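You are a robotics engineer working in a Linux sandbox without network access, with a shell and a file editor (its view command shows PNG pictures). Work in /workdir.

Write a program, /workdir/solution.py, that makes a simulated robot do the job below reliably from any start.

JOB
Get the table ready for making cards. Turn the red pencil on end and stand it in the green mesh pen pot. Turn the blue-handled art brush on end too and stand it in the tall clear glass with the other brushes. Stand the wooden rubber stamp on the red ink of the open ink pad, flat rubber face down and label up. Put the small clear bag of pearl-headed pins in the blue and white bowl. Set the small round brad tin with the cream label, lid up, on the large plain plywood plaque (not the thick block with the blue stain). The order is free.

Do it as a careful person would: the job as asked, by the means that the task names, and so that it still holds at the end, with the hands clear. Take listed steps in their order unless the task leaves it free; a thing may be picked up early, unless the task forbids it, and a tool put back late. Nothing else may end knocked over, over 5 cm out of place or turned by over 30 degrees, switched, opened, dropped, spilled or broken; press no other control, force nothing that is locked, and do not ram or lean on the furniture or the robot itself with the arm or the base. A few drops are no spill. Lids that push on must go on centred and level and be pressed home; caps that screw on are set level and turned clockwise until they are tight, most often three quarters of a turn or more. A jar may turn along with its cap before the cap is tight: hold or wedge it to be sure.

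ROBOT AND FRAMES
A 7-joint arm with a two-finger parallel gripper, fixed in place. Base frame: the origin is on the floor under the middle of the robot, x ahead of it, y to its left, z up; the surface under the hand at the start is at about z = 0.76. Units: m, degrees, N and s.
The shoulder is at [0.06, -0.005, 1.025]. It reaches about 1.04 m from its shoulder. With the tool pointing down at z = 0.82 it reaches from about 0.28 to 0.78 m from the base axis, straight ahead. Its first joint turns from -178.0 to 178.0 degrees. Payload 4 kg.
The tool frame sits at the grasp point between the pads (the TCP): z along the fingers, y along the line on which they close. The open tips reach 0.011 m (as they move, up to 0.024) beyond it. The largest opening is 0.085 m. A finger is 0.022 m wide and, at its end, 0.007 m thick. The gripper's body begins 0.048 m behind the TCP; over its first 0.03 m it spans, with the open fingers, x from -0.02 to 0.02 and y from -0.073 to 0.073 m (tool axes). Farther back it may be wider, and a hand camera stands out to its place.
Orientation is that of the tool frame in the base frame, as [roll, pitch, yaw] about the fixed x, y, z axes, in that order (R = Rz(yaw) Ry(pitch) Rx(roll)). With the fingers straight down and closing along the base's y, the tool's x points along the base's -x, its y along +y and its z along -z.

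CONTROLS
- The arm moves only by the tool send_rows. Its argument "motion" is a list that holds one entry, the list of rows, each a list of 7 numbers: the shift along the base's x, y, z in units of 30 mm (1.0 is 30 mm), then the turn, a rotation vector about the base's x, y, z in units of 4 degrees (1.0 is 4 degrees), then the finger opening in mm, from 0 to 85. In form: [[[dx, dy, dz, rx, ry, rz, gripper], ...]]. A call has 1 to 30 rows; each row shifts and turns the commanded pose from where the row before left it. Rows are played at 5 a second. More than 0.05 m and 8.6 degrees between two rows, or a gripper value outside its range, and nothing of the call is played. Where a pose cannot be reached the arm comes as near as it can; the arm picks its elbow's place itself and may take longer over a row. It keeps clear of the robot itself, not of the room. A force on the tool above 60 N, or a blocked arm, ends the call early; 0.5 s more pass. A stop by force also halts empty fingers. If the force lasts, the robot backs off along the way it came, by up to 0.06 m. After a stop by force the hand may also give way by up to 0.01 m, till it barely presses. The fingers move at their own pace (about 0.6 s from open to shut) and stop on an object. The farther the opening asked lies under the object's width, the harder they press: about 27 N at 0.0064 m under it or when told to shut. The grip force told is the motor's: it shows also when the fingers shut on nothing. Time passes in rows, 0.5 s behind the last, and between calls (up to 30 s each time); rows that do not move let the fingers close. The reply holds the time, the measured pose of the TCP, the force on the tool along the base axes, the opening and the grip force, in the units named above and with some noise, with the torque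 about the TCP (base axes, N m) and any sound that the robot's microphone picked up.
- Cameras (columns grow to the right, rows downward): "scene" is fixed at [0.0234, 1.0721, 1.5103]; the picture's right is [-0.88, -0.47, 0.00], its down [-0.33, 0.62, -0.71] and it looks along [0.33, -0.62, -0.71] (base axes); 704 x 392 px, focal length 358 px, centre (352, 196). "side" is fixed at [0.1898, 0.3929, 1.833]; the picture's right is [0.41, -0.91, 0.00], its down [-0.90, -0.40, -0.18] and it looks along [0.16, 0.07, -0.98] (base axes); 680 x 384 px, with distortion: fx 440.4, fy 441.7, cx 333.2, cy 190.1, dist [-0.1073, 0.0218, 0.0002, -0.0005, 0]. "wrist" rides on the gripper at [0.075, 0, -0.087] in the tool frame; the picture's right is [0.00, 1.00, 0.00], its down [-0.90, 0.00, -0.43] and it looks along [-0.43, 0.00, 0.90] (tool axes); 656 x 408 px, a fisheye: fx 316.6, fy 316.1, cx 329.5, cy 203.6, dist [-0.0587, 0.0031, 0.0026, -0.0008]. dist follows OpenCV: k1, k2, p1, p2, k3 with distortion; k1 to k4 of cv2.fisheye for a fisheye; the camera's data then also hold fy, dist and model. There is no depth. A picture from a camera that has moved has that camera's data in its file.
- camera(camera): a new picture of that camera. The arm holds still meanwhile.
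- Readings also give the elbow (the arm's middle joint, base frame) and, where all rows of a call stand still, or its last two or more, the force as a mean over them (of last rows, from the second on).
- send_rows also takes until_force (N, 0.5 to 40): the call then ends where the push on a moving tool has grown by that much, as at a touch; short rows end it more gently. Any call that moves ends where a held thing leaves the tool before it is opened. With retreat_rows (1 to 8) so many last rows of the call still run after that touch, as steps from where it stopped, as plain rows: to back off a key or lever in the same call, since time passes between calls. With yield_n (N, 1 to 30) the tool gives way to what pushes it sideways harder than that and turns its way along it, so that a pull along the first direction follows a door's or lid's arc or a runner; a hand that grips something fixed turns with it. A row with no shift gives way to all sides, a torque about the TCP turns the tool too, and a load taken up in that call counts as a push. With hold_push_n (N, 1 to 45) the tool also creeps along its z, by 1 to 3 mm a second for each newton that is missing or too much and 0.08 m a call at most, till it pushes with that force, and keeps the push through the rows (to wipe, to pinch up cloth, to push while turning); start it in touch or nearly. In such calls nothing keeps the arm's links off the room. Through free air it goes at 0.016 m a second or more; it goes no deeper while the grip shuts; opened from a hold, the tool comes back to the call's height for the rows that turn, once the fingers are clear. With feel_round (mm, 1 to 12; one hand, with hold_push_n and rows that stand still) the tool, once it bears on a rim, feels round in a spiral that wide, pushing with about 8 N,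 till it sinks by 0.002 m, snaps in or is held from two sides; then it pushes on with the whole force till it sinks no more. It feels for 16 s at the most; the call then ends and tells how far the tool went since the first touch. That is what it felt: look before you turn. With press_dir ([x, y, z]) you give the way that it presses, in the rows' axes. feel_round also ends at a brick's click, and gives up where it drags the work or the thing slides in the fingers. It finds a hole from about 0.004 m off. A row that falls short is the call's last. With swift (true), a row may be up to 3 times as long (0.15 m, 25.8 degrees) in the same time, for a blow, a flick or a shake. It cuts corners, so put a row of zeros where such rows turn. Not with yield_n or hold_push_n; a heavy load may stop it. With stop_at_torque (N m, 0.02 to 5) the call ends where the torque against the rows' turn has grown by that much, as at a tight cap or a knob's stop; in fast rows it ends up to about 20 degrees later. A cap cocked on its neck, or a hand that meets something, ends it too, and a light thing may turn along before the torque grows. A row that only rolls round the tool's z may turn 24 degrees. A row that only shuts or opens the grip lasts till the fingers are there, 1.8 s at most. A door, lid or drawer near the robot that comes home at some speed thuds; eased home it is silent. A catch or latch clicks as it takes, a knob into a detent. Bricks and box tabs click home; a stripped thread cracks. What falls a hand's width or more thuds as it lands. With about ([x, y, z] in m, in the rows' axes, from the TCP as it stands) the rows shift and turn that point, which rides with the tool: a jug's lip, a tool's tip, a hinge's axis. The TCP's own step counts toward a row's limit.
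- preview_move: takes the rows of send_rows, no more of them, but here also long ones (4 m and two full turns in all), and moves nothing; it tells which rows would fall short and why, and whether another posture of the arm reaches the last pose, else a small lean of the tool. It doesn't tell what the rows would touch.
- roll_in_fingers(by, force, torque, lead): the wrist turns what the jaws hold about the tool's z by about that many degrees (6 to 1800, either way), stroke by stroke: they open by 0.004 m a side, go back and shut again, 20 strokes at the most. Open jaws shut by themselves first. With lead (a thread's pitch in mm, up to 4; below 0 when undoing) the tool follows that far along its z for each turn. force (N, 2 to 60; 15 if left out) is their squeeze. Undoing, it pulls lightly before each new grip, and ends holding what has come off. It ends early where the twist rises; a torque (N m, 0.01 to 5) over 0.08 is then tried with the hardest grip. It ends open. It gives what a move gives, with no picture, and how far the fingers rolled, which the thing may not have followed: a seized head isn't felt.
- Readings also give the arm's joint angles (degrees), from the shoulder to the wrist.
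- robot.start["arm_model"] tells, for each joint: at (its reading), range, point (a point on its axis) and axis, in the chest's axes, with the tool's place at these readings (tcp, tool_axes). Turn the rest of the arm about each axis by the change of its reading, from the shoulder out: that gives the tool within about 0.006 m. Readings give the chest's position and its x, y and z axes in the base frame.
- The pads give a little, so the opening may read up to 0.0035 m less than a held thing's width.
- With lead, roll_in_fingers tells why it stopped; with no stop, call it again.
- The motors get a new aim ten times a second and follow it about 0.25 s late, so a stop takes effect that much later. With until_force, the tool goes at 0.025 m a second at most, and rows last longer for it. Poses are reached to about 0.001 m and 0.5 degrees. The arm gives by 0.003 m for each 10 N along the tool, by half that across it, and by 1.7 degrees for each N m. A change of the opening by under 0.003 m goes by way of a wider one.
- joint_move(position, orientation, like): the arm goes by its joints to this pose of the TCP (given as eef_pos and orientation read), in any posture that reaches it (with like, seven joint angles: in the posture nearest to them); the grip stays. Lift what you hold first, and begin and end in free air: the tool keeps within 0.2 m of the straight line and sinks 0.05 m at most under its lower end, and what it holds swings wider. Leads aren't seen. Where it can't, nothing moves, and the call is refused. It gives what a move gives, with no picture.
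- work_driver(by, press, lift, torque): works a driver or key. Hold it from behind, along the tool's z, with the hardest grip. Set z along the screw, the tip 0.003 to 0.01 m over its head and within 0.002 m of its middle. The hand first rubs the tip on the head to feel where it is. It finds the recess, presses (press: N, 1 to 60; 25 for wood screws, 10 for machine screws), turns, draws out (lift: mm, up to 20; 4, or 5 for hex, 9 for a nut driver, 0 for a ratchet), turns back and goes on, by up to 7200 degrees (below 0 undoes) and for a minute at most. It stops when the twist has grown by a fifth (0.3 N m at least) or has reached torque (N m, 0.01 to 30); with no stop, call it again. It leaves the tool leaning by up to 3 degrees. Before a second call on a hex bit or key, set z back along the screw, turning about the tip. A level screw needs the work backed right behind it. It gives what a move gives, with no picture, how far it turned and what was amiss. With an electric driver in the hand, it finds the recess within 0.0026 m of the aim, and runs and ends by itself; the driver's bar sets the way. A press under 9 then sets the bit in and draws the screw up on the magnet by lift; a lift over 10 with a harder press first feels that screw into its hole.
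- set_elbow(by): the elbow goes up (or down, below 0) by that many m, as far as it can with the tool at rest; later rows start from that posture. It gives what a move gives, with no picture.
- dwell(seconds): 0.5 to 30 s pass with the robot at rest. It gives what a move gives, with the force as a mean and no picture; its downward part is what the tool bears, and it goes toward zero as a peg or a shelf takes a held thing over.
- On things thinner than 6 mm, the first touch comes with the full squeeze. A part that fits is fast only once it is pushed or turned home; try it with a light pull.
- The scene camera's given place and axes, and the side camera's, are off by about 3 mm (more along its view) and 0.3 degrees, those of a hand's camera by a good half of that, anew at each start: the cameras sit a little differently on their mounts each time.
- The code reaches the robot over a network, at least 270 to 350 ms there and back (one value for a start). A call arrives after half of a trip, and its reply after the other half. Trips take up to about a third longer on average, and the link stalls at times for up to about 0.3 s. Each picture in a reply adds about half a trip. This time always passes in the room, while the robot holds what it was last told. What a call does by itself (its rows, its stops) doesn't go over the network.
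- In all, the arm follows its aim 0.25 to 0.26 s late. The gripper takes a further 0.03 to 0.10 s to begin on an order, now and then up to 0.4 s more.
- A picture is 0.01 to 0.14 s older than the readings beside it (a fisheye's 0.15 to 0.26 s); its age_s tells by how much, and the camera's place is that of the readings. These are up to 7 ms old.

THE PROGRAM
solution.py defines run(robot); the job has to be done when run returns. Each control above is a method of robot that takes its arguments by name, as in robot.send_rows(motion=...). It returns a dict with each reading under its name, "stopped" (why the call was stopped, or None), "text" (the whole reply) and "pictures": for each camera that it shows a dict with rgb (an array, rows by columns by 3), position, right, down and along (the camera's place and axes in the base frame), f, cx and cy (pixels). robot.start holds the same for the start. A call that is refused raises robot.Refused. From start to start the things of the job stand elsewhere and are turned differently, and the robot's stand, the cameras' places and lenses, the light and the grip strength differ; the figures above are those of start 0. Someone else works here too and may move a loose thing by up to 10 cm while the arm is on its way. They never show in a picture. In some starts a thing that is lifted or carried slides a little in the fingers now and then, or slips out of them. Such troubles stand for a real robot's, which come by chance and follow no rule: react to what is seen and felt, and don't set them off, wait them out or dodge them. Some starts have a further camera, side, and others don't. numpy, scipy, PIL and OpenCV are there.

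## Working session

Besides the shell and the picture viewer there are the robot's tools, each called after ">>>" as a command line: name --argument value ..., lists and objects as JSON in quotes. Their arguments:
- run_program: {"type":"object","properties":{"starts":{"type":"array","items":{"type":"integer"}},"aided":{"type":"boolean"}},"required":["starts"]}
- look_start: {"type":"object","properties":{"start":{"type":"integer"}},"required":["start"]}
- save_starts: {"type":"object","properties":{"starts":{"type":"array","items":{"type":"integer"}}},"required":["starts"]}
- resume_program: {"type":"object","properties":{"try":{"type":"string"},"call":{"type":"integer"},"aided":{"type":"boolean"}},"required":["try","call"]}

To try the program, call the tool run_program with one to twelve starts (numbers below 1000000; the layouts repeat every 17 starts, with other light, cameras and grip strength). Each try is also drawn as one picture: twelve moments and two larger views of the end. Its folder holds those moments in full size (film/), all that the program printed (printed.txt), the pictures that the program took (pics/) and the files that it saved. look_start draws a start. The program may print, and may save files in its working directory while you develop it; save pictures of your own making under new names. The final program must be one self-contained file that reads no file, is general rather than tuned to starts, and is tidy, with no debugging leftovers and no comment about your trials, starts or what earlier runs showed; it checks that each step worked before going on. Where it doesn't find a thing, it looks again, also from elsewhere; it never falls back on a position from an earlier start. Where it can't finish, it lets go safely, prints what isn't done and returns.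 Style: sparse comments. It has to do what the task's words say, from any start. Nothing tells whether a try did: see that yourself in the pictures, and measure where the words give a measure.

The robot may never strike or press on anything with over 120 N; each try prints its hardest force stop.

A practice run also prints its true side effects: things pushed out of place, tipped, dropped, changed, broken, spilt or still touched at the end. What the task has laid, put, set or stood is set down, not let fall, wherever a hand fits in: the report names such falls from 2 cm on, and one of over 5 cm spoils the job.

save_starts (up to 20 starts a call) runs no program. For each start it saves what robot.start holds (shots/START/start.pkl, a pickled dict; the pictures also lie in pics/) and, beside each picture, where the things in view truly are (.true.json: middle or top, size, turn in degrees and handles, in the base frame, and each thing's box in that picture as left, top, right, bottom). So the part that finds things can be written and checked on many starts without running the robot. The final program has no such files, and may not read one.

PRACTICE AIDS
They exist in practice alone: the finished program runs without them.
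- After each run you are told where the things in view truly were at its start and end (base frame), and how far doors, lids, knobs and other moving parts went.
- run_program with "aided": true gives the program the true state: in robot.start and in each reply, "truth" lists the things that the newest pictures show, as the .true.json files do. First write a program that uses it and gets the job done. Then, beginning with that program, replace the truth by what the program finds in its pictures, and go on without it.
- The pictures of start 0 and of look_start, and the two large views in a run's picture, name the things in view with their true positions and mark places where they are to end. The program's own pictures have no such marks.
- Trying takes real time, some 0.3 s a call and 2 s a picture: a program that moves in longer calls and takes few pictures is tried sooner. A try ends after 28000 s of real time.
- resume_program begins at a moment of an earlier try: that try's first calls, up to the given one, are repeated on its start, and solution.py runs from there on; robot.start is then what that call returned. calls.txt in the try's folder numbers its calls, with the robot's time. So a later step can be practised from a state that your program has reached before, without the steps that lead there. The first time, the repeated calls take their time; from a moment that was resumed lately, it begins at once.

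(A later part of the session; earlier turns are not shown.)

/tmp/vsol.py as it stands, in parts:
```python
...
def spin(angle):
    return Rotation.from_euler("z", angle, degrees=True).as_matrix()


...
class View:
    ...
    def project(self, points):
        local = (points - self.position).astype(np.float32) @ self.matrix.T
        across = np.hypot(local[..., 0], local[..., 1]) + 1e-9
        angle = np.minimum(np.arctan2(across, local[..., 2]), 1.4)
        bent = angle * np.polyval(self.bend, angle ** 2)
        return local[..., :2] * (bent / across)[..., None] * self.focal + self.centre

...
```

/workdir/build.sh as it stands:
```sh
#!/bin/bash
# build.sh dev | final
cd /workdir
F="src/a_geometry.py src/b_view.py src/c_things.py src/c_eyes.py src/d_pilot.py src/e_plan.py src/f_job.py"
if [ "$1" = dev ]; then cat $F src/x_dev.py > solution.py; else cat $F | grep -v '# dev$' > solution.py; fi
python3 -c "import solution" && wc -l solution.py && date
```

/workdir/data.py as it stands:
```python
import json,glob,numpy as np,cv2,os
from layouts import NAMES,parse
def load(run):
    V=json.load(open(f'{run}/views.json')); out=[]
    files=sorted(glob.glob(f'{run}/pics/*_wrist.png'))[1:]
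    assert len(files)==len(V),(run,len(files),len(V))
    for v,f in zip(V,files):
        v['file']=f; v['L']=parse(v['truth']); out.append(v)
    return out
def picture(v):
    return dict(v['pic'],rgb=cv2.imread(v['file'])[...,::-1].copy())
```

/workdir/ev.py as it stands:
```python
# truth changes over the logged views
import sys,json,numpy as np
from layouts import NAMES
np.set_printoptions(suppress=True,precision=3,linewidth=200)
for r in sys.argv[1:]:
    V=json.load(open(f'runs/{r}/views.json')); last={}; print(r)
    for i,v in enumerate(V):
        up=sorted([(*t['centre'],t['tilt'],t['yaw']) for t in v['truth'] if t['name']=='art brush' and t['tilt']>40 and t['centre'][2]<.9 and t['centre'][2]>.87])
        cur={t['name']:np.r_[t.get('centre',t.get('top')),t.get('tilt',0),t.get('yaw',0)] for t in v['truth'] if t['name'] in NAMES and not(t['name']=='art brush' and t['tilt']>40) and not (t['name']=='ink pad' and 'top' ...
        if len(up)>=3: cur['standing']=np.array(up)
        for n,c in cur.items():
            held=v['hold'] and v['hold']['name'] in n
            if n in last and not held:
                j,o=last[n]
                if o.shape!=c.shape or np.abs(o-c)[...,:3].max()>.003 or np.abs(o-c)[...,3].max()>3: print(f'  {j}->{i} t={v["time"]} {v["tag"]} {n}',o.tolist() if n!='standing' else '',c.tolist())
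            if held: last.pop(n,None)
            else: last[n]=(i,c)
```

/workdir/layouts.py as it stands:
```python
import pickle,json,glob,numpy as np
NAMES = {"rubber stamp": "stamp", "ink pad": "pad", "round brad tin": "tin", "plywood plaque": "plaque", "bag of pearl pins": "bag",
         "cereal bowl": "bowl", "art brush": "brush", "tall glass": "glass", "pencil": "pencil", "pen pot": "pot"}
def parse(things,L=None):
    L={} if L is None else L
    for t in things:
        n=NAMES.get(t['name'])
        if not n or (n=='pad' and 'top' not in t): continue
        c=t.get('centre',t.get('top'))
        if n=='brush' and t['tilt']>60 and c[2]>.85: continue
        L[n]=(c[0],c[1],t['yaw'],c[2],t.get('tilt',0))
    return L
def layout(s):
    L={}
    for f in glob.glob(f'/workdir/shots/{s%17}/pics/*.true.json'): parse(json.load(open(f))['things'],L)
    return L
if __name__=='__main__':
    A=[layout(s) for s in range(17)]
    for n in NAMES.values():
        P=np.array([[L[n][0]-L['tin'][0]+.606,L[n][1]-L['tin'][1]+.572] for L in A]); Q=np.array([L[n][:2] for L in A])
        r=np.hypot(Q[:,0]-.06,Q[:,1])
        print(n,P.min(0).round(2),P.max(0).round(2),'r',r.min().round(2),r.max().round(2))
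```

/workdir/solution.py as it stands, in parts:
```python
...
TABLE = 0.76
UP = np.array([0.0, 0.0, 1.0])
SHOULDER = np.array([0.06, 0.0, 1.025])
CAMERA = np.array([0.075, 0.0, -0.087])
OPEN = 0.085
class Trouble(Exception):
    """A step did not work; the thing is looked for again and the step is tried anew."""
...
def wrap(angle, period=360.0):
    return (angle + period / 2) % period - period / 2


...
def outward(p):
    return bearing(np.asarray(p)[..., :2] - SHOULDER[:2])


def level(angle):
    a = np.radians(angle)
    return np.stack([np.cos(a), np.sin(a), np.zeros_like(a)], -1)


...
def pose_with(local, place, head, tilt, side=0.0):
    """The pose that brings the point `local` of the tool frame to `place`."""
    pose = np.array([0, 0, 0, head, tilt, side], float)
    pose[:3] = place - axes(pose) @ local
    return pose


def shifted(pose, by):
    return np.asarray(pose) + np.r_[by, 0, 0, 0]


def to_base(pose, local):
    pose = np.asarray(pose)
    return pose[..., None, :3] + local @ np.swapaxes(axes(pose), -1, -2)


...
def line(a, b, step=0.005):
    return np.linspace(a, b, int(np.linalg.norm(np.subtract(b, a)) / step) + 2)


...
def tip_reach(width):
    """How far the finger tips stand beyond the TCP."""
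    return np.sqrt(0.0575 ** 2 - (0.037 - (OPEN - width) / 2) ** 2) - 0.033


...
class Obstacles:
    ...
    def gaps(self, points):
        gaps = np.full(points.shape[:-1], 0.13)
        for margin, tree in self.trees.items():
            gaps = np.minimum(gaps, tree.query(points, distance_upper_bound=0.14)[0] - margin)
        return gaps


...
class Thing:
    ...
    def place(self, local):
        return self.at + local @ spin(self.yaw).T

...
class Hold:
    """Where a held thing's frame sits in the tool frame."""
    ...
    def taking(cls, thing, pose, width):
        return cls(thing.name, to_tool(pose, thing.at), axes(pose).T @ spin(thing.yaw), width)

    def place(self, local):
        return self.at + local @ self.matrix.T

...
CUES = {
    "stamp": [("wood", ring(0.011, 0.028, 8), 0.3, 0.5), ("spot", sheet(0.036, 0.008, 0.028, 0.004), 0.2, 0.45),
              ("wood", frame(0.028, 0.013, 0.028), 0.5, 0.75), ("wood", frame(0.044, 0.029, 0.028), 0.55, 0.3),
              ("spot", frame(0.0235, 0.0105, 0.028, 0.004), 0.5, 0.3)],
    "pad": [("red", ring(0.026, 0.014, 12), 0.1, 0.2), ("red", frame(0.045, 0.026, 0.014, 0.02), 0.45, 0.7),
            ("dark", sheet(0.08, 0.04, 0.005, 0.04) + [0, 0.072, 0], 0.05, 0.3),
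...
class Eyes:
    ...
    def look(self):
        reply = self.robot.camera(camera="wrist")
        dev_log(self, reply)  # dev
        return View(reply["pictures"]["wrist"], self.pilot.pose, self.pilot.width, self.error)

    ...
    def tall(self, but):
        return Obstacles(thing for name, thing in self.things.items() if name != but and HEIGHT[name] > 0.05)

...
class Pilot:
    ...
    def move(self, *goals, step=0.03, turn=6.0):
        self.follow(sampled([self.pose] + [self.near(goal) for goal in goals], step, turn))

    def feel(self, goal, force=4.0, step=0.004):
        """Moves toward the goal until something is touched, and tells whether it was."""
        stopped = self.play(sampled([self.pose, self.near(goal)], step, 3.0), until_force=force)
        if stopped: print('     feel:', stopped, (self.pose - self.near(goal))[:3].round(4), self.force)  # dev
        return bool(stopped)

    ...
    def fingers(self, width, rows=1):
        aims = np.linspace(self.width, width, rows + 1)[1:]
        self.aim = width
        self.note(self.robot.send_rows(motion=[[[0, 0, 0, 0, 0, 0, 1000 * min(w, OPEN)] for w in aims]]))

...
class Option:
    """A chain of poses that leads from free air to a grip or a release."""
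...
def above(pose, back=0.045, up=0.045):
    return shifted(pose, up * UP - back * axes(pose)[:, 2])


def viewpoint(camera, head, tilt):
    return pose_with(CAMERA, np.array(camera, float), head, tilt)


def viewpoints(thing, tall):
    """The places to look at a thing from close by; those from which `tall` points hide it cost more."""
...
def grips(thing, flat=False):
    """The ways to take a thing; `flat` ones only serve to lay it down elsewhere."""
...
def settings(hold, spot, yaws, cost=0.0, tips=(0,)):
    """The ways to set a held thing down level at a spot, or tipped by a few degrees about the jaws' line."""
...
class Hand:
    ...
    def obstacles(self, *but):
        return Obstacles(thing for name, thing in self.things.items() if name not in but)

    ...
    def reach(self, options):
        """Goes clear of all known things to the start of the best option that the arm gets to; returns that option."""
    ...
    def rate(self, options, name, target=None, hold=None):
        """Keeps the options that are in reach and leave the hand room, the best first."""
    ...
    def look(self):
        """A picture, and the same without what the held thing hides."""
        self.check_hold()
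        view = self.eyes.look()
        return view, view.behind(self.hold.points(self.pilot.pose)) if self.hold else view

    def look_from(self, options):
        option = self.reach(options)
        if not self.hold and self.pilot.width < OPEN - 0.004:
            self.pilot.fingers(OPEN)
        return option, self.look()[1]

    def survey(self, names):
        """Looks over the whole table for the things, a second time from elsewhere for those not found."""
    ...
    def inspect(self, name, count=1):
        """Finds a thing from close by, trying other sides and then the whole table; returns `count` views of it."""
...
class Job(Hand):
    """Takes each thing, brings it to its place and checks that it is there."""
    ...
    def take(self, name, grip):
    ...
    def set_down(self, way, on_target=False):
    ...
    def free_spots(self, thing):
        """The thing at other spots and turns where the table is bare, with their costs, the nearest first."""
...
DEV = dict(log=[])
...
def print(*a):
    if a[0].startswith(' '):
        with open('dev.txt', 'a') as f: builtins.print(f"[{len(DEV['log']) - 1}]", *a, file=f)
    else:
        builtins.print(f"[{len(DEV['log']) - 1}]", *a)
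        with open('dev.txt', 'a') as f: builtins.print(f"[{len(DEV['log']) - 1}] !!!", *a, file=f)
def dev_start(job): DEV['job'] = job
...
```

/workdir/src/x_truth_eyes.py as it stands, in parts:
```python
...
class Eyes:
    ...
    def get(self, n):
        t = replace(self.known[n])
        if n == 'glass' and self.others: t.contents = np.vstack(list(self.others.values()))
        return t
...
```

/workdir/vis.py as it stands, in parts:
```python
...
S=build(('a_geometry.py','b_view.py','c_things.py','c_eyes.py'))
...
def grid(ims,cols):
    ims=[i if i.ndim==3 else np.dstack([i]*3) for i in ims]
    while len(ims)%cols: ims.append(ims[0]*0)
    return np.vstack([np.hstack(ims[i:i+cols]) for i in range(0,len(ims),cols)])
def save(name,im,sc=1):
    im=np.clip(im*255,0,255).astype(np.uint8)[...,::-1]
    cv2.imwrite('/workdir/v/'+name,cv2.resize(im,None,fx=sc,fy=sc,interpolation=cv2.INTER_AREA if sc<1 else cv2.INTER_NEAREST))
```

View /workdir/v/a.png

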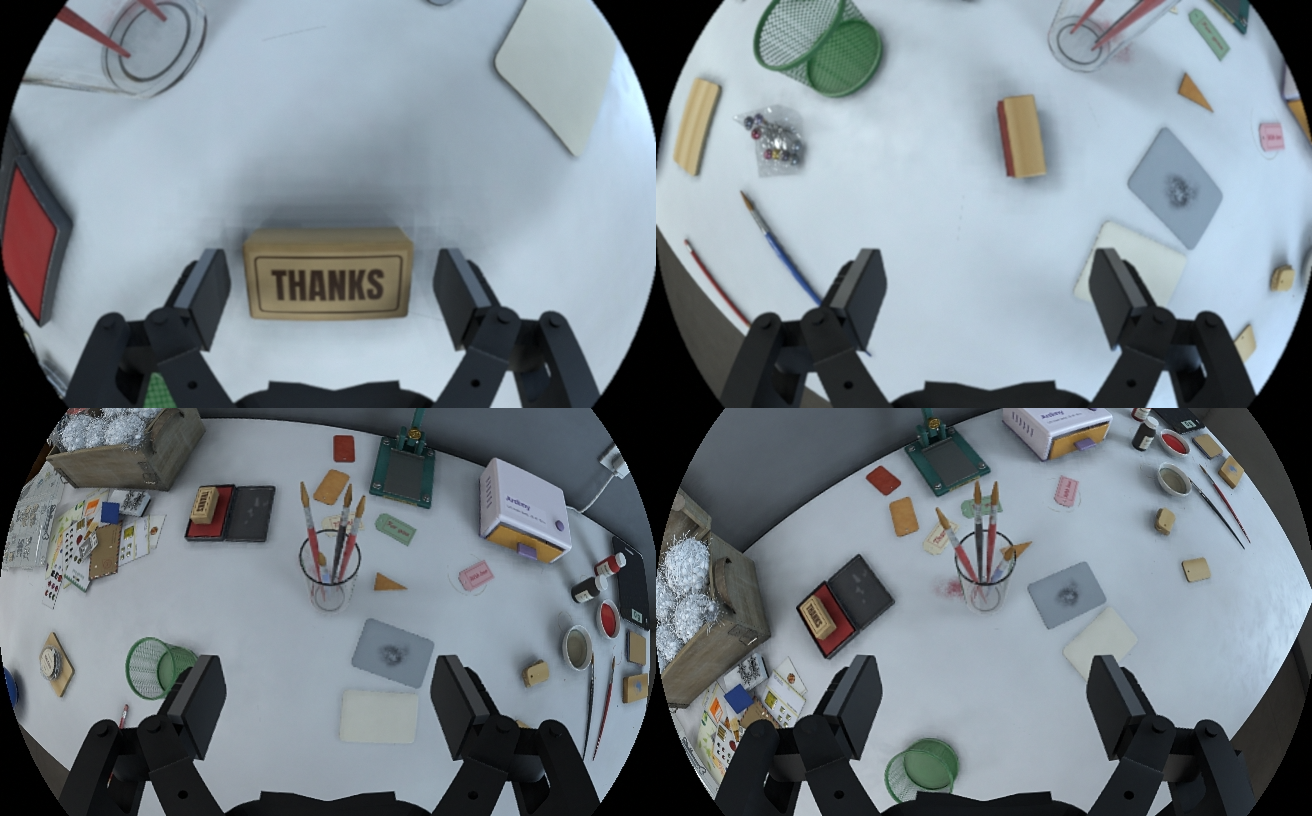

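```bash
cd /workdir && cat > src/x_fallen_probe.py <<'E'


def run(robot):
    job = Job(robot); dev_start(job); pilot = job.pilot
    job.survey(list(CUES))
    variant = int(round(job.things['tin'].at[0] * 20) + round(job.things['tin'].at[1] * 20)) % 2
    def truth(name):
        return [t for t in DEV['log'][-1]['truth'] if NAMES.get(t['name']) == name][0]
    def park(name, rel):
        job.inspect(name); thing = job.things[name]; others = job.obstacles(name); best = []
        for cost, m in job.free_spots(thing)[::12]:
            m = replace(m, yaw=outward(m.at) + rel); r = np.linalg.norm(m.at[:2] - SHOULDER[:2])
            if .4 < r < .62: best.append((-others.gaps(line(m.at - .1 * level(outward(m.at)), m.at + .08 * level(outward(m.at)))).min(), m))
        for _, m in sorted(best, key=lambda b: b[0])[:8]:
            for first in job.rate(grips(thing, True), name)[:6]:
                hold = Hold.taking(thing, first.poses[-1], first.width)
                ways = job.rate(settings(hold, m.at, [m.yaw]), name, hold=hold)
                if ways and ways[0].cost < 3:
                    job.take(name, first); job.set_down(job.reach(settings(job.hold, m.at, [m.yaw]))); job.inspect(name); return
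        raise Trouble('no park')
    def photos(name):
        t = job.things[name]; options = job.rate(viewpoints(t, job.eyes.tall(name)), None)
        for k in range(3):
            o, view = job.look_from(options)
            options = [p for p in options if np.linalg.norm(to_base(p.poses[0], CAMERA[None])[0, :2] - view.position[:2]) > .08]
            if k == 0: tr = truth(name); t.at = np.r_[tr['centre'][:2], TABLE]
        job.look_from([Option(viewpoint((*(t.at[:2] - .1 * level(outward(t.at))[:2]), 1.22), outward(t.at) + 20, 28)[None], OPEN, 0)])
        print('lies', name, tr); return tr
    def roll(name, c, head, width, first, last, drop=0):
        local = np.array([0, 0, tip_reach(width) - .002])
        pose = pose_with(local, c, head, first); pilot.aim = OPEN
        job.reach([Option(np.array([above(pose), pose]), OPEN, 0)]); job.look()
        pilot.move(above(pose, .012, .012)); job.look(); pilot.feel(pose, 6); job.look(); pilot.fingers(0, 4)
        print('width', pilot.width)
        pilot.move(shifted(pose, .05 * UP)); pilot.move(pose_with(local, c + (.05 + drop) * UP, head, last))
        if not drop: pilot.feel(pose_with(local, np.r_[c[:2], TABLE + .008], head, last), 3)
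        pilot.fingers(OPEN, 1 if drop else 4); job.look(); pilot.move(above(pilot.pose, .01, .02), above(pilot.pose, .05, .08))
    with suppress(Trouble):
        park('stamp', 0 if variant else 90); t = job.things['stamp']; head = outward(t.at)
        if variant:
            roll('stamp', t.at + .014 * UP, head, .032, 55, -35); photos('stamp')
        else:
            roll('stamp', t.at + .014 * UP, head, .062, 55, -35); tr = photos('stamp')
            roll('stamp', np.array(tr['centre']), head, .062, -35 if 0 else 55, -35); photos('stamp')
    with suppress(Trouble):
        park('bag', -90)
        for first, last, drop in ((15, 55, .02), (25, -20, .02), (0, 60, .06), (50, -35, 0) if variant else (-30, 60, 0)):
            job.inspect('bag'); t = job.things['bag']; head = outward(t.at) + wrap(t.yaw + 90 - outward(t.at), 180)
            roll('bag', t.place(np.array([0, .01, .014])), head, .06, first, last, drop)
            job.look_from(job.rate(viewpoints(t, job.eyes.tall('bag')), None)); print('bag', first, last, drop, truth('bag'))
            if truth('bag')['tilt'] > 15: photos('bag'); break
    with suppress(Trouble):
        park('tin', 0)
        for first, last, drop in ((15, 50, .02), (15, -30, .06), (0, 60, .08)):
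            job.inspect('tin'); t = job.things['tin']
            roll('tin', t.at + .011 * UP, outward(t.at), .071, first, last, drop)
            job.look_from(job.rate(viewpoints(t, job.eyes.tall('tin')), None)); print('tin', first, last, drop, truth('tin'))
            if truth('tin')['tilt'] > 15: photos('tin'); break
E
./build.sh dev && cat src/x_fallen_probe.py >> solution.py && python3 - <<'E'
from layouts import layout
for k in range(17):
    L=layout(k); print(k,int(round(L['tin'][0]*20)+round(L['tin'][1]*20))%2,end='; ')
E
```

```text
1643 solution.py
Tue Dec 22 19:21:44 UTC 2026
0 1; 1 0; 2 1; 3 0; 4 1; 5 0; 6 0; 7 1; 8 1; 9 0; 10 1; 11 1; 12 0; 13 1; 14 0; 15 0; 16 0; 
```

>>> run_program --starts '[37,41,42,43]' --aided true

```text
start 37: the program ran to its end; ended at 170 s after 94 calls; force stops 0; side effects: brad tin/cap is still touched; picture: runs/015_start37/film.png
truly, at the start (base frame, m): pencil middle [0.297, -0.148, 0.764], turned 99.0 degrees; pen pot middle [0.681, -0.045, 0.809], turned 2.0 degrees; art brush middle [0.506, 0.014, 0.765], turned -19.0 degrees; tall glass middle [0.806, -0.108, 0.835], turned 5.0 degrees; rubber stamp middle [0.587, -0.087, 0.774], turned -34.0 degrees; ink pad top [0.81, 0.07, 0.774], turned -179.0 degrees; bag of pearl pins middle [0.441, 0.273, 0.783], turned 173.0 degrees; cereal bowl middle [0.421, 0.63, 0.79], turned 2.0 degrees; round brad tin middle [0.706, 0.221, 0.769], turned -138.0 degrees; plywood plaque middle [0.461, 0.408, 0.764], turned -122.0 degrees; art brush middle [0.791, -0.095, 0.884], turned 99.0 degrees; art brush middle [0.819, -0.091, 0.886], turned 54.0 degrees; art brush middle [0.825, -0.1, 0.886], turned 23.0 degrees; cream mount board middle [0.6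, -0.25, 0.761], turned -81.0 degrees
truly, at the end (base frame, m): pencil middle [0.297, -0.148, 0.764], turned 99.0 degrees; pen pot middle [0.681, -0.045, 0.809], turned 2.0 degrees; art brush middle [0.506, 0.014, 0.765], turned -19.0 degrees; tall glass middle [0.806, -0.108, 0.835], turned 5.0 degrees; rubber stamp middle [0.533, -0.157, 0.774], turned -82.0 degrees; ink pad top [0.81, 0.07, 0.774], turned -179.0 degrees; bag of pearl pins middle [0.441, 0.273, 0.783], turned 173.0 degrees; cereal bowl middle [0.421, 0.63, 0.79], turned 2.0 degrees; round brad tin middle [0.657, 0.163, 0.864], turned -115.0 degrees; plywood plaque middle [0.461, 0.408, 0.764], turned -122.0 degrees; brad tin lid middle [0.661, 0.164, 0.87], turned -115.0 degrees; brad middle [0.675, 0.165, 0.85], turned 109.0 degrees; brad middle [0.662, 0.188, 0.854], turned -115.0 degrees; brad middle [0.676, 0.157, 0.85], turned -43.0 degrees; brad middle [0.673, 0.18, 0.852], turned 96.0 degrees; brad middle [0.679, 0.172, 0.851], turned -56.0 degrees
[18] width 0.0717
[20] tin 15 50 0.02 {'name': 'round brad tin', 'centre': [0.656, 0.163, 0.769], 'size': [0.068, 0.068, 0.019], 'yaw': -121.0, 'tilt': 0, 'foot_top_z': [0.76, 0.779]}
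[24] width 0.0713
[24] DBG 8 [  0.6637   0.1655   0.8932  15.3283 -30.       0.    ] [  0.6613   0.1646   0.8759  15.3    -18.       0.2   ] time_s: 170.2
eef_pos: [0.6613, 0.1646, 0.8759]
orientation: [-179.8, 18.0, 15.3]
ft_force: [0.6, -0.3, -0.9]
moment: [0.0, -0.01, -0.03]
grip_width: 0.0713
grasp_force: 22.9
joint angles: [15.2, 75.6, 2.0, 6.9, -2.1, 115.5, 0.3]
elbow: [0.4549, 0.1032, 1.128]
out of reach, approached as far as the arm can: row 7 (row 7: joint 6 at its end (1 is at the shoulder); short by 0.008 m and 6.0 degrees)
joints allow a turn about the tool's z of: [170.0, -170.0]
chest position: [-0.0001, 0.0001, 1.0248]
chest axes: [[1.0, 0.0, 0.0], [0.0, 1.0, 0.0], [0.0, 0.0, 1.0]]

start 41: the program ran to its end; ended at 183 s after 96 calls; force stops 0; side effects: brad tin was dropped, not set down; picture: runs/015_start41/film.png
truly, at the start (base frame, m): pencil middle [0.36, 0.457, 0.764], turned 172.0 degrees; pen pot middle [0.533, 0.357, 0.809], turned -119.0 degrees; art brush middle [0.388, 0.192, 0.765], turned 120.0 degrees; tall glass middle [0.706, 0.161, 0.835], turned -64.0 degrees; rubber stamp middle [0.506, 0.224, 0.774], turned -159.0 degrees; ink pad top [0.805, 0.397, 0.774], turned -170.0 degrees; bag of pearl pins middle [0.458, 0.533, 0.783], turned -124.0 degrees; cereal bowl middle [0.297, 0.866, 0.79], turned 87.0 degrees; round brad tin middle [0.656, 0.522, 0.769], turned -138.0 degrees; plywood plaque middle [0.441, 0.674, 0.764], turned 65.0 degrees
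truly, at the end (base frame, m): pencil middle [0.36, 0.457, 0.764], turned 172.0 degrees; pen pot middle [0.533, 0.357, 0.809], turned -119.0 degrees; art brush middle [0.388, 0.192, 0.765], turned 120.0 degrees; tall glass middle [0.706, 0.161, 0.835], turned -64.0 degrees; rubber stamp middle [0.511, 0.164, 0.774], turned -164.0 degrees; ink pad top [0.805, 0.397, 0.774], turned -170.0 degrees; bag of pearl pins middle [0.458, 0.533, 0.783], turned -124.0 degrees; cereal bowl middle [0.297, 0.866, 0.79], turned 87.0 degrees; round brad tin middle [0.413, 0.331, 0.769], turned -102.0 degrees; plywood plaque middle [0.441, 0.674, 0.764], turned 65.0 degrees; brad tin lid middle [0.413, 0.331, 0.777], turned -102.0 degrees; art brush middle [0.713, 0.179, 0.884], turned 30.0 degrees; art brush middle [0.727, 0.155, 0.886], turned -15.0 degrees; art brush middle [0.72, 0.146, 0.886], turned -46.0 degrees; cream mount board middle [0.55, 0.05, 0.761], turned -81.0 degrees; green brad card middle [0.726, 0.557, 0.763], turned -151.0 degrees
[18] width 0.0721
[20] tin 15 50 0.02 {'name': 'round brad tin', 'centre': [0.425, 0.35, 0.769], 'size': [0.068, 0.068, 0.019], 'yaw': -90.0, 'tilt': 0, 'foot_top_z': [0.76, 0.779]}
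[24] width 0.0716
[25] DBG 5 [  0.449    0.3719   1.016   43.4    -30.      -0.1   ] [  0.439    0.3628   0.9515  43.9    -29.8      0.1   ] time_s: 183.1
eef_pos: [0.439, 0.3628, 0.9515]
orientation: [-179.9, 29.8, 43.9]
ft_force: [0.1, 0.7, -0.3]
moment: [0.02, -0.01, 0.0]
grip_width: 0.0851
grasp_force: 0.1
joint angles: [40.2, 60.8, -14.2, 32.3, -170.0, -117.4, 175.5]
elbow: [0.3438, 0.231, 1.232]
out of reach, approached as far as the arm can: row 3 (row 3: joint 6, 7 at its end (1 is at the shoulder); short by 0.018 m and 0.0 degrees)
joints allow a turn about the tool's z of: [350.0, 0.0]
chest position: [-0.0001, -0.0, 1.0249]
chest axes: [[1.0, 0.0, 0.0], [0.0, 1.0, 0.0], [0.0, 0.0, 1.0]]

start 42: the program ran to its end; ended at 190 s after 97 calls; force stops 0; side effects: brad tin was dropped, not set down; stamp was dropped, not set down; rubber stamp was let fall 6 cm into its place; picture: runs/015_start42/film.png
truly, at the start (base frame, m): pencil middle [0.296, 0.193, 0.764], turned -117.0 degrees; pen pot middle [0.493, 0.244, 0.809], turned 91.0 degrees; art brush middle [0.394, 0.212, 0.765], turned -97.0 degrees; tall glass middle [0.619, 0.107, 0.835], turned 105.0 degrees; rubber stamp middle [0.479, 0.105, 0.774], turned 94.0 degrees; ink pad top [0.649, 0.222, 0.774], turned -94.0 degrees; bag of pearl pins middle [0.599, 0.368, 0.783], turned 159.0 degrees; cereal bowl middle [0.26, 0.756, 0.79], turned 147.0 degrees; round brad tin middle [0.606, 0.472, 0.769], turned -138.0 degrees; plywood plaque middle [0.275, 0.505, 0.764], turned -170.0 degrees; art brush middle [0.608, 0.09, 0.884], turned -161.0 degrees; art brush middle [0.6, 0.116, 0.886], turned 154.0 degrees; art brush middle [0.608, 0.125, 0.886], turned 123.0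 degrees; cream mount board middle [0.5, 0.0, 0.761], turned -81.0 degrees; grey mount board middle [0.595, 0.0, 0.761], turned -97.0 degrees
truly, at the end (base frame, m): pencil middle [0.296, 0.193, 0.764], turned -117.0 degrees; pen pot middle [0.493, 0.244, 0.809], turned 91.0 degrees; art brush middle [0.394, 0.212, 0.765], turned -97.0 degrees; tall glass middle [0.619, 0.107, 0.835], turned 105.0 degrees; rubber stamp middle [0.471, -0.001, 0.776], turned 14.0 degrees; ink pad top [0.649, 0.222, 0.774], turned -94.0 degrees; bag of pearl pins middle [0.599, 0.368, 0.783], turned 159.0 degrees; cereal bowl middle [0.26, 0.756, 0.79], turned 147.0 degrees; round brad tin middle [0.354, 0.408, 0.769], turned -79.0 degrees; plywood plaque middle [0.275, 0.505, 0.764], turned -170.0 degrees; brad tin lid middle [0.354, 0.408, 0.777], turned -79.0 degrees; brad middle [0.367, 0.421, 0.768], turned 50.0 degrees; brad middle [0.373, 0.419, 0.768], turned -169.0 degrees; brad middle [0.344, 0.427, 0.768], turned 174.0 degrees; airmail envelope pack middle [0.648, 0.565, 0.768], turned -156.0 degrees; green brad card middle [0.676, 0.507, 0.763], turned -151.0 degrees
[18] width 0.072
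[20] tin 15 50 0.02 {'name': 'round brad tin', 'centre': [0.372, 0.421, 0.769], 'size': [0.068, 0.068, 0.019], 'yaw': -83.0, 'tilt': 0, 'foot_top_z': [0.76, 0.779]}
[24] width 0.0716
[25] DBG 5 [  0.3895   0.4479   1.0172  53.3    -29.8      0.    ] [  0.3783   0.4324   0.9279  53.4    -29.8      0.1   ] time_s: 190.3
eef_pos: [0.3783, 0.4324, 0.9279]
orientation: [-179.9, 29.8, 53.4]
ft_force: [0.4, -0.1, -0.7]
moment: [-0.01, -0.02, -0.02]
grip_width: 0.0849
grasp_force: 0.1
joint angles: [49.9, 64.5, -16.5, 28.8, 12.3, 117.4, -5.0]
elbow: [0.3082, 0.2846, 1.2056]
out of reach, approached as far as the arm can: row 2 (row 2: joint 6 at its end (1 is at the shoulder); short by 0.02 m and 0.0 degrees)
joints allow a turn about the tool's z of: [180.0, -180.0]
chest position: [0.0, 0.0001, 1.0246]
chest axes: [[1.0, 0.0, 0.0], [0.0, 1.0, 0.0], [0.0, 0.0, 1.0]]

start 43: the program ran to its end; ended at 200 s after 114 calls; force stops 0; side effects: brad tin tipped; brad tin/cap is still touched; picture: runs/015_start43/film.png
truly, at the start (base frame, m): pencil middle [0.285, 0.442, 0.764], turned 152.0 degrees; pen pot middle [0.579, 0.441, 0.809], turned 169.0 degrees; art brush middle [0.458, 0.313, 0.765], turned 83.0 degrees; tall glass middle [0.725, 0.232, 0.835], turned -129.0 degrees; rubber stamp middle [0.527, 0.26, 0.774], turned -150.0 degrees; ink pad top [0.831, 0.347, 0.774], turned 91.0 degrees; bag of pearl pins middle [0.459, 0.629, 0.783], turned 33.0 degrees; cereal bowl middle [0.339, 0.78, 0.79], turned -17.0 degrees; round brad tin middle [0.656, 0.572, 0.769], turned -138.0 degrees; plywood plaque middle [0.3, 0.594, 0.764], turned 36.0 degrees; art brush middle [0.717, 0.212, 0.886], turned -111.0 degrees; cream mount board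 middle [0.55, 0.1, 0.761], turned -81.0 degrees; art brush middle [0.729, 0.211, 0.886], turned -80.0 degrees; art brush middle [0.745, 0.233, 0.884], turned -35.0 degrees
truly, at the end (base frame, m): pencil middle [0.285, 0.442, 0.764], turned 152.0 degrees; pen pot middle [0.579, 0.441, 0.809], turned 169.0 degrees; art brush middle [0.458, 0.313, 0.765], turned 83.0 degrees; tall glass middle [0.725, 0.232, 0.835], turned -129.0 degrees; rubber stamp middle [0.528, 0.079, 0.776], turned -80.0 degrees; ink pad top [0.831, 0.347, 0.774], turned 91.0 degrees; bag of pearl pins middle [0.412, 0.694, 0.783], turned 34.0 degrees; cereal bowl middle [0.339, 0.78, 0.79], turned -17.0 degrees; round brad tin middle [0.544, 0.339, 0.868], turned -94.0 degrees; plywood plaque middle [0.3, 0.594, 0.764], turned 36.0 degrees; brad tin lid middle [0.548, 0.342, 0.874], turned -94.0 degrees; brad middle [0.56, 0.348, 0.852], turned 88.0 degrees; brad middle [0.553, 0.359, 0.856], turned 150.0 degrees; brad middle [0.564, 0.342, 0.852], turned 170.0 degrees; brad middle [0.545, 0.36, 0.856], turned -56.0 degrees; brad middle [0.557, 0.352, 0.852], turned 179.0 degrees
[21] width 0.072
[23] tin 15 50 0.02 {'name': 'round brad tin', 'centre': [0.545, 0.339, 0.769], 'size': [0.068, 0.068, 0.019], 'yaw': -100.0, 'tilt': 0, 'foot_top_z': [0.76, 0.779]}
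[27] width 0.0716
[27] DBG 8 [  0.5509   0.3435   0.8932  34.9827 -30.       0.    ] [  0.5497   0.3431   0.8835  34.9    -22.6     -0.1   ] time_s: 200.1
eef_pos: [0.5497, 0.3431, 0.8835]
orientation: [179.9, 22.6, 34.9]
ft_force: [0.5, -1.0, 0.3]
moment: [-0.03, -0.01, 0.01]
grip_width: 0.0716
grasp_force: 28.5
joint angles: [36.7, 73.2, 18.1, 12.5, -16.3, 117.4, 2.4]
elbow: [0.3881, 0.2384, 1.1453]
out of reach, approached as far as the arm can: row 8 (row 8: joint 6 at its end (1 is at the shoulder); short by 0.007 m and 6.0 degrees)
joints allow a turn about the tool's z of: [180.0, -170.0]
chest position: [-0.0001, -0.0, 1.0248]
chest axes: [[1.0, 0.0, 0.0], [0.0, 1.0, 0.0], [0.0, 0.0, 1.0]]
```

```bash
cd /workdir; for s in 37 41 42 43; do echo == $s; grep -v "find \|camera" runs/015_start$s/dev.txt | head -22 | cut -c1-130; python3 ev.py 015_start$s | cut -c1-170 | head -5; done
```

```text
== 37
[6]      refresh stamp ([0.589, -0.086, 0.76, 146.222], 1.0, 1.0, 1.67, 0.7)
[7]      refresh stamp ([0.589, -0.088, 0.76, 146.222], 1.0, 1.0, 1.68, 1.8)
[8]      refresh stamp ([0.589, -0.088, 0.76, 146.222], 1.0, 1.0, 1.65, 0.4)
[9]      refresh stamp ([0.589, -0.087, 0.76, 146.715], 1.0, 1.0, 1.68, 0.3)
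[9]      width stamp 0.0318 [ 0.6 -0.4  0.5] tilt 30.0
[10]      refresh tin ([0.708, 0.223, 0.76, 0.0], 1.0, 1.0, 0.86, 0.9)
[11]      refresh tin ([0.708, 0.222, 0.76, 0.0], 1.0, 1.0, 0.88, 0.7)
[12]      refresh tin ([0.708, 0.222, 0.76, 0.0], 1.0, 1.0, 0.88, 0.0)
[13]      refresh tin ([0.708, 0.222, 0.76, 0.0], 1.0, 1.0, 0.8, 0.3)
[13]      width tin 0.0722 [0.2 0.1 0.5] tilt 14.8
[13]      feel: stopped in row 8: the force on the tool changed by as much as was asked; the commanded pose now lies on the row's 
[13]      landed tin 9.715320763759028e-05
[14]      refresh tin ([0.648, 0.162, 0.76, 0.0], 1.0, 1.0, 0.86, 0.3)
[15]      refresh tin ([0.648, 0.162, 0.76, 0.0], 1.0, 1.0, 0.87, 0.3)
[18] !!! width 0.0717
[20] !!! tin 15 50 0.02 {'name': 'round brad tin', 'centre': [0.656, 0.163, 0.769], 'size': [0.068, 0.068, 0.019], 'yaw': -121.0, 
[21]      refresh tin ([0.657, 0.164, 0.76, 0.0], 1.0, 1.0, 0.9, 9.0)
[24] !!! width 0.0713
[24] !!! DBG 8 [  0.6637   0.1655   0.8932  15.3283 -30.       0.    ] [  0.6613   0.1646   0.8759  15.3    -18.       0.2   ] tim
eef_pos: [0.6613, 0.1646, 0.8759]
orientation: [-179.8, 18.0, 15.3]
ft_force: [0.6, -0.3, -0.9]
015_start37
  9->10 t=95.7 look/look_from/inspect rubber stamp [0.587, -0.087, 0.774, 0.0, -34.0] [0.533, -0.157, 0.774, 0.0, -82.0]
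  13->14 t=131.2 look/look_from/inspect round brad tin [0.706, 0.221, 0.769, 0.0, -138.0] [0.647, 0.161, 0.769, 0.0, -122.0]
  18->19 t=149.7 look/roll/run round brad tin [0.647, 0.161, 0.769, 0.0, -122.0] [0.656, 0.163, 0.769, 0.0, -121.0]
== 41
[6]      refresh stamp ([0.506, 0.223, 0.76, 21.314], 1.0, 1.0, 1.63, 2.9)
[7]      refresh stamp ([0.507, 0.223, 0.76, 21.15], 1.0, 1.0, 1.61, 0.7)
[8]      refresh stamp ([0.507, 0.223, 0.76, 21.15], 1.0, 1.0, 1.53, 0.0)
[9]      refresh stamp ([0.507, 0.223, 0.76, 21.15], 1.0, 1.0, 1.49, 0.3)
[9]      width stamp 0.0324 [-0.4 -0.1  1. ] tilt 15.0
[10]      refresh tin ([0.657, 0.522, 0.76, 0.0], 1.0, 1.0, 0.72, 0.5)
[11]      refresh tin ([0.657, 0.522, 0.76, 0.0], 1.0, 1.0, 0.72, 0.0)
[12]      refresh tin ([0.657, 0.521, 0.76, 0.0], 1.0, 1.0, 0.58, 0.9)
[13]      refresh tin ([0.657, 0.521, 0.76, 0.0], 1.0, 1.0, 0.47, 0.0)
[13]      width tin 0.0723 [-0.3  0.1 -0.2] tilt 22.0
[13]      feel: stopped in row 6: the force on the tool changed by as much as was asked; the commanded pose now lies on the row's 
[13]      landed tin 1.5863053818288009e-06
[14]      refresh tin ([0.417, 0.343, 0.76, 43.922], 1.0, 1.0, 0.79, 0.7)
[15]      refresh tin ([0.416, 0.343, 0.76, 0.0], 1.0, 1.0, 0.81, 0.3)
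[18] !!! width 0.0721
[20] !!! tin 15 50 0.02 {'name': 'round brad tin', 'centre': [0.425, 0.35, 0.769], 'size': [0.068, 0.068, 0.019], 'yaw': -90.0, 't
[21]      refresh tin ([0.426, 0.35, 0.76, 0.0], 1.0, 1.0, 0.72, 11.7)
[24] !!! width 0.0716
[25] !!! DBG 5 [  0.449    0.3719   1.016   43.4    -30.      -0.1   ] [  0.439    0.3628   0.9515  43.9    -29.8      0.1   ] tim
eef_pos: [0.439, 0.3628, 0.9515]
orientation: [-179.9, 29.8, 43.9]
ft_force: [0.1, 0.7, -0.3]
015_start41
  9->10 t=92.1 look/look_from/inspect rubber stamp [0.506, 0.224, 0.774, 0.0, -159.0] [0.511, 0.164, 0.774, 0.0, -164.0]
  13->14 t=136.0 look/look_from/inspect round brad tin [0.656, 0.522, 0.769, 0.0, -138.0] [0.416, 0.343, 0.769, 0.0, -94.0]
  18->19 t=156.1 look/roll/run round brad tin [0.416, 0.343, 0.769, 0.0, -94.0] [0.425, 0.35, 0.769, 0.0, -90.0]
  24->25 t=180.4 look/roll/run round brad tin [0.425, 0.35, 0.769, 0.0, -90.0] [0.413, 0.331, 0.769, 0.0, -102.0]
== 42
[6]      refresh stamp ([0.479, 0.106, 0.76, 93.613], 1.0, 1.0, 1.75, 2.1)
[7]      refresh stamp ([0.478, 0.106, 0.76, 93.121], 1.0, 1.0, 1.72, 1.1)
[8]      refresh stamp ([0.478, 0.106, 0.76, 93.778], 1.0, 1.0, 1.69, 0.3)
[9]      refresh stamp ([0.479, 0.107, 0.76, 93.613], 1.0, 1.0, 1.63, 0.5)
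[9]      width stamp 0.0321 [ 0.8  1.3 -0.3] tilt 15.2
[10]      refresh tin ([0.607, 0.473, 0.76, 0.0], 1.0, 1.0, 1.06, 1.5)
[11]      refresh tin ([0.607, 0.472, 0.76, 0.0], 1.0, 1.0, 1.15, 1.1)
[12]      refresh tin ([0.607, 0.472, 0.76, 0.0], 1.0, 1.0, 0.72, 0.6)
[13]      refresh tin ([0.607, 0.472, 0.76, 0.0], 1.0, 1.0, 0.73, 0.0)
[13]      width tin 0.0725 [-0.1 -0.3  0. ] tilt 14.7
[13]      feel: stopped in row 7: the force on the tool changed by as much as was asked; the commanded pose now lies on the row's 
[13]      landed tin -8.260671722215562e-07
[14]      refresh tin ([0.367, 0.414, 0.76, 0.0], 1.0, 1.0, 0.88, 0.9)
[15]      refresh tin ([0.368, 0.414, 0.76, 0.0], 1.0, 1.0, 0.91, 0.4)
[18] !!! width 0.072
[20] !!! tin 15 50 0.02 {'name': 'round brad tin', 'centre': [0.372, 0.421, 0.769], 'size': [0.068, 0.068, 0.019], 'yaw': -83.0, '
[21]      refresh tin ([0.372, 0.423, 0.76, 0.0], 1.0, 1.0, 0.86, 9.4)
[24] !!! width 0.0716
[25] !!! DBG 5 [  0.3895   0.4479   1.0172  53.3    -29.8      0.    ] [  0.3783   0.4324   0.9279  53.4    -29.8      0.1   ] tim
eef_pos: [0.3783, 0.4324, 0.9279]
orientation: [-179.9, 29.8, 53.4]
ft_force: [0.4, -0.1, -0.7]
015_start42
  9->10 t=104.5 look/look_from/inspect rubber stamp [0.479, 0.105, 0.774, 0.0, 94.0] [0.471, -0.001, 0.776, 3.0, 14.0]
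  13->14 t=143.3 look/look_from/inspect round brad tin [0.606, 0.472, 0.769, 0.0, -138.0] [0.367, 0.413, 0.769, 0.0, -84.0]
  18->19 t=164.1 look/roll/run round brad tin [0.367, 0.413, 0.769, 0.0, -84.0] [0.372, 0.421, 0.769, 0.0, -83.0]
  24->25 t=188.2 look/roll/run round brad tin [0.372, 0.421, 0.769, 0.0, -83.0] [0.354, 0.408, 0.769, 0.0, -79.0]
== 43
[6]      refresh stamp ([0.528, 0.26, 0.76, 30.164], 1.0, 1.0, 1.72, 1.9)
[7]      refresh stamp ([0.528, 0.26, 0.76, 30.164], 1.0, 1.0, 1.65, 0.7)
[8]      refresh stamp ([0.528, 0.26, 0.76, 30.164], 1.0, 1.0, 1.58, 0.3)
[9]      refresh stamp ([0.528, 0.26, 0.76, 30.493], 1.0, 1.0, 1.55, 0.5)
[9]      width stamp 0.0318 [ 0.4  0.4 -0.4] tilt 15.3
[9]      feel: stopped in row 6: the force on the tool changed by as much as was asked; the commanded pose now lies on the row's l
[9]      landed stamp 0.0018999999999999018
[10]      refresh stamp ([0.528, 0.078, 0.76, 100.0], 1.0, 1.0, 1.76, 2.2)
[11]      refresh bag ([0.461, 0.631, 0.76, 37.578], 1.0, 1.0, 2.6, 2.3)
[12]      refresh bag ([0.411, 0.696, 0.76, 37.977], 1.0, 1.0, 2.61, 82.3)
[13]      refresh tin ([0.657, 0.572, 0.76, 0.0], 1.0, 1.0, 0.88, 1.9)
[14]      refresh tin ([0.656, 0.572, 0.76, 0.0], 1.0, 1.0, 0.84, 0.7)
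[15]      refresh tin ([0.657, 0.572, 0.76, 0.0], 1.0, 1.0, 0.62, 0.8)
[16]      refresh tin ([0.657, 0.571, 0.76, 0.0], 1.0, 1.0, 0.44, 0.3)
[16]      width tin 0.0722 [ 0.1 -0.5  1.1] tilt 22.2
[16]      feel: stopped in row 7: the force on the tool changed by as much as was asked; the commanded pose now lies on the row's 
[16]      landed tin 2.002517642263335e-06
[17]      refresh tin ([0.537, 0.332, 0.76, 0.0], 1.0, 1.0, 1.09, 0.5)
[18]      refresh tin ([0.537, 0.332, 0.76, -0.0], 1.0, 1.0, 1.08, 0.4)
[21] !!! width 0.072
[23] !!! tin 15 50 0.02 {'name': 'round brad tin', 'centre': [0.545, 0.339, 0.769], 'size': [0.068, 0.068, 0.019], 'yaw': -100.0, 
[24]      refresh tin ([0.545, 0.34, 0.76, 0.0], 1.0, 1.0, 1.06, 10.5)
015_start43
  9->10 t=96.9 look/look_from/inspect rubber stamp [0.527, 0.26, 0.774, 0.0, -150.0] [0.528, 0.079, 0.776, 0.0, -80.0]
  11->12 t=113.0 look/take/park bag of pearl pins [0.459, 0.629, 0.783, 0.0, 33.0] [0.412, 0.694, 0.783, 0.0, 34.0]
  16->17 t=159.5 look/look_from/inspect round brad tin [0.656, 0.572, 0.769, 0.0, -138.0] [0.537, 0.332, 0.769, 0.0, -103.0]
  21->22 t=178.0 look/roll/run round brad tin [0.537, 0.332, 0.769, 0.0, -103.0] [0.545, 0.339, 0.769, 0.0, -100.0]
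```

```bash
cd /workdir && export OMP_NUM_THREADS=1 OPENBLAS_NUM_THREADS=1 && cat > t34.py <<'E'
from vis import *
V=load('runs/014_start265'); ims=[]
def ortho(w,im,c,yaw,z,r=.05,n=200):
    u=np.linspace(-r,r,n); x,y=np.meshgrid(u,-u); P=np.stack([x,y,0*x],-1)@S.spin(yaw).T+[c[0],c[1],z]
    return cv2.remap(im.astype(np.float32),w.project(P),None,cv2.INTER_LINEAR)
for i in (14,15,16,18,19):
    v=V[i]; w=view(v)
    ims+=[ortho(w,m,(.545,.261),-141,.792) for m in (picture(v)['rgb']/255.,w.maps['wood'],w.maps['red'],w.maps['spot'])]
g=grid([ims[4*i+k] for k in range(4) for i in range(5)],5)
for k in range(0,g.shape[0],20): g[k,::4]=(0,1,0)
save('a.png',g,1)
E
python3 t34.py
```

```text
(no output)
```

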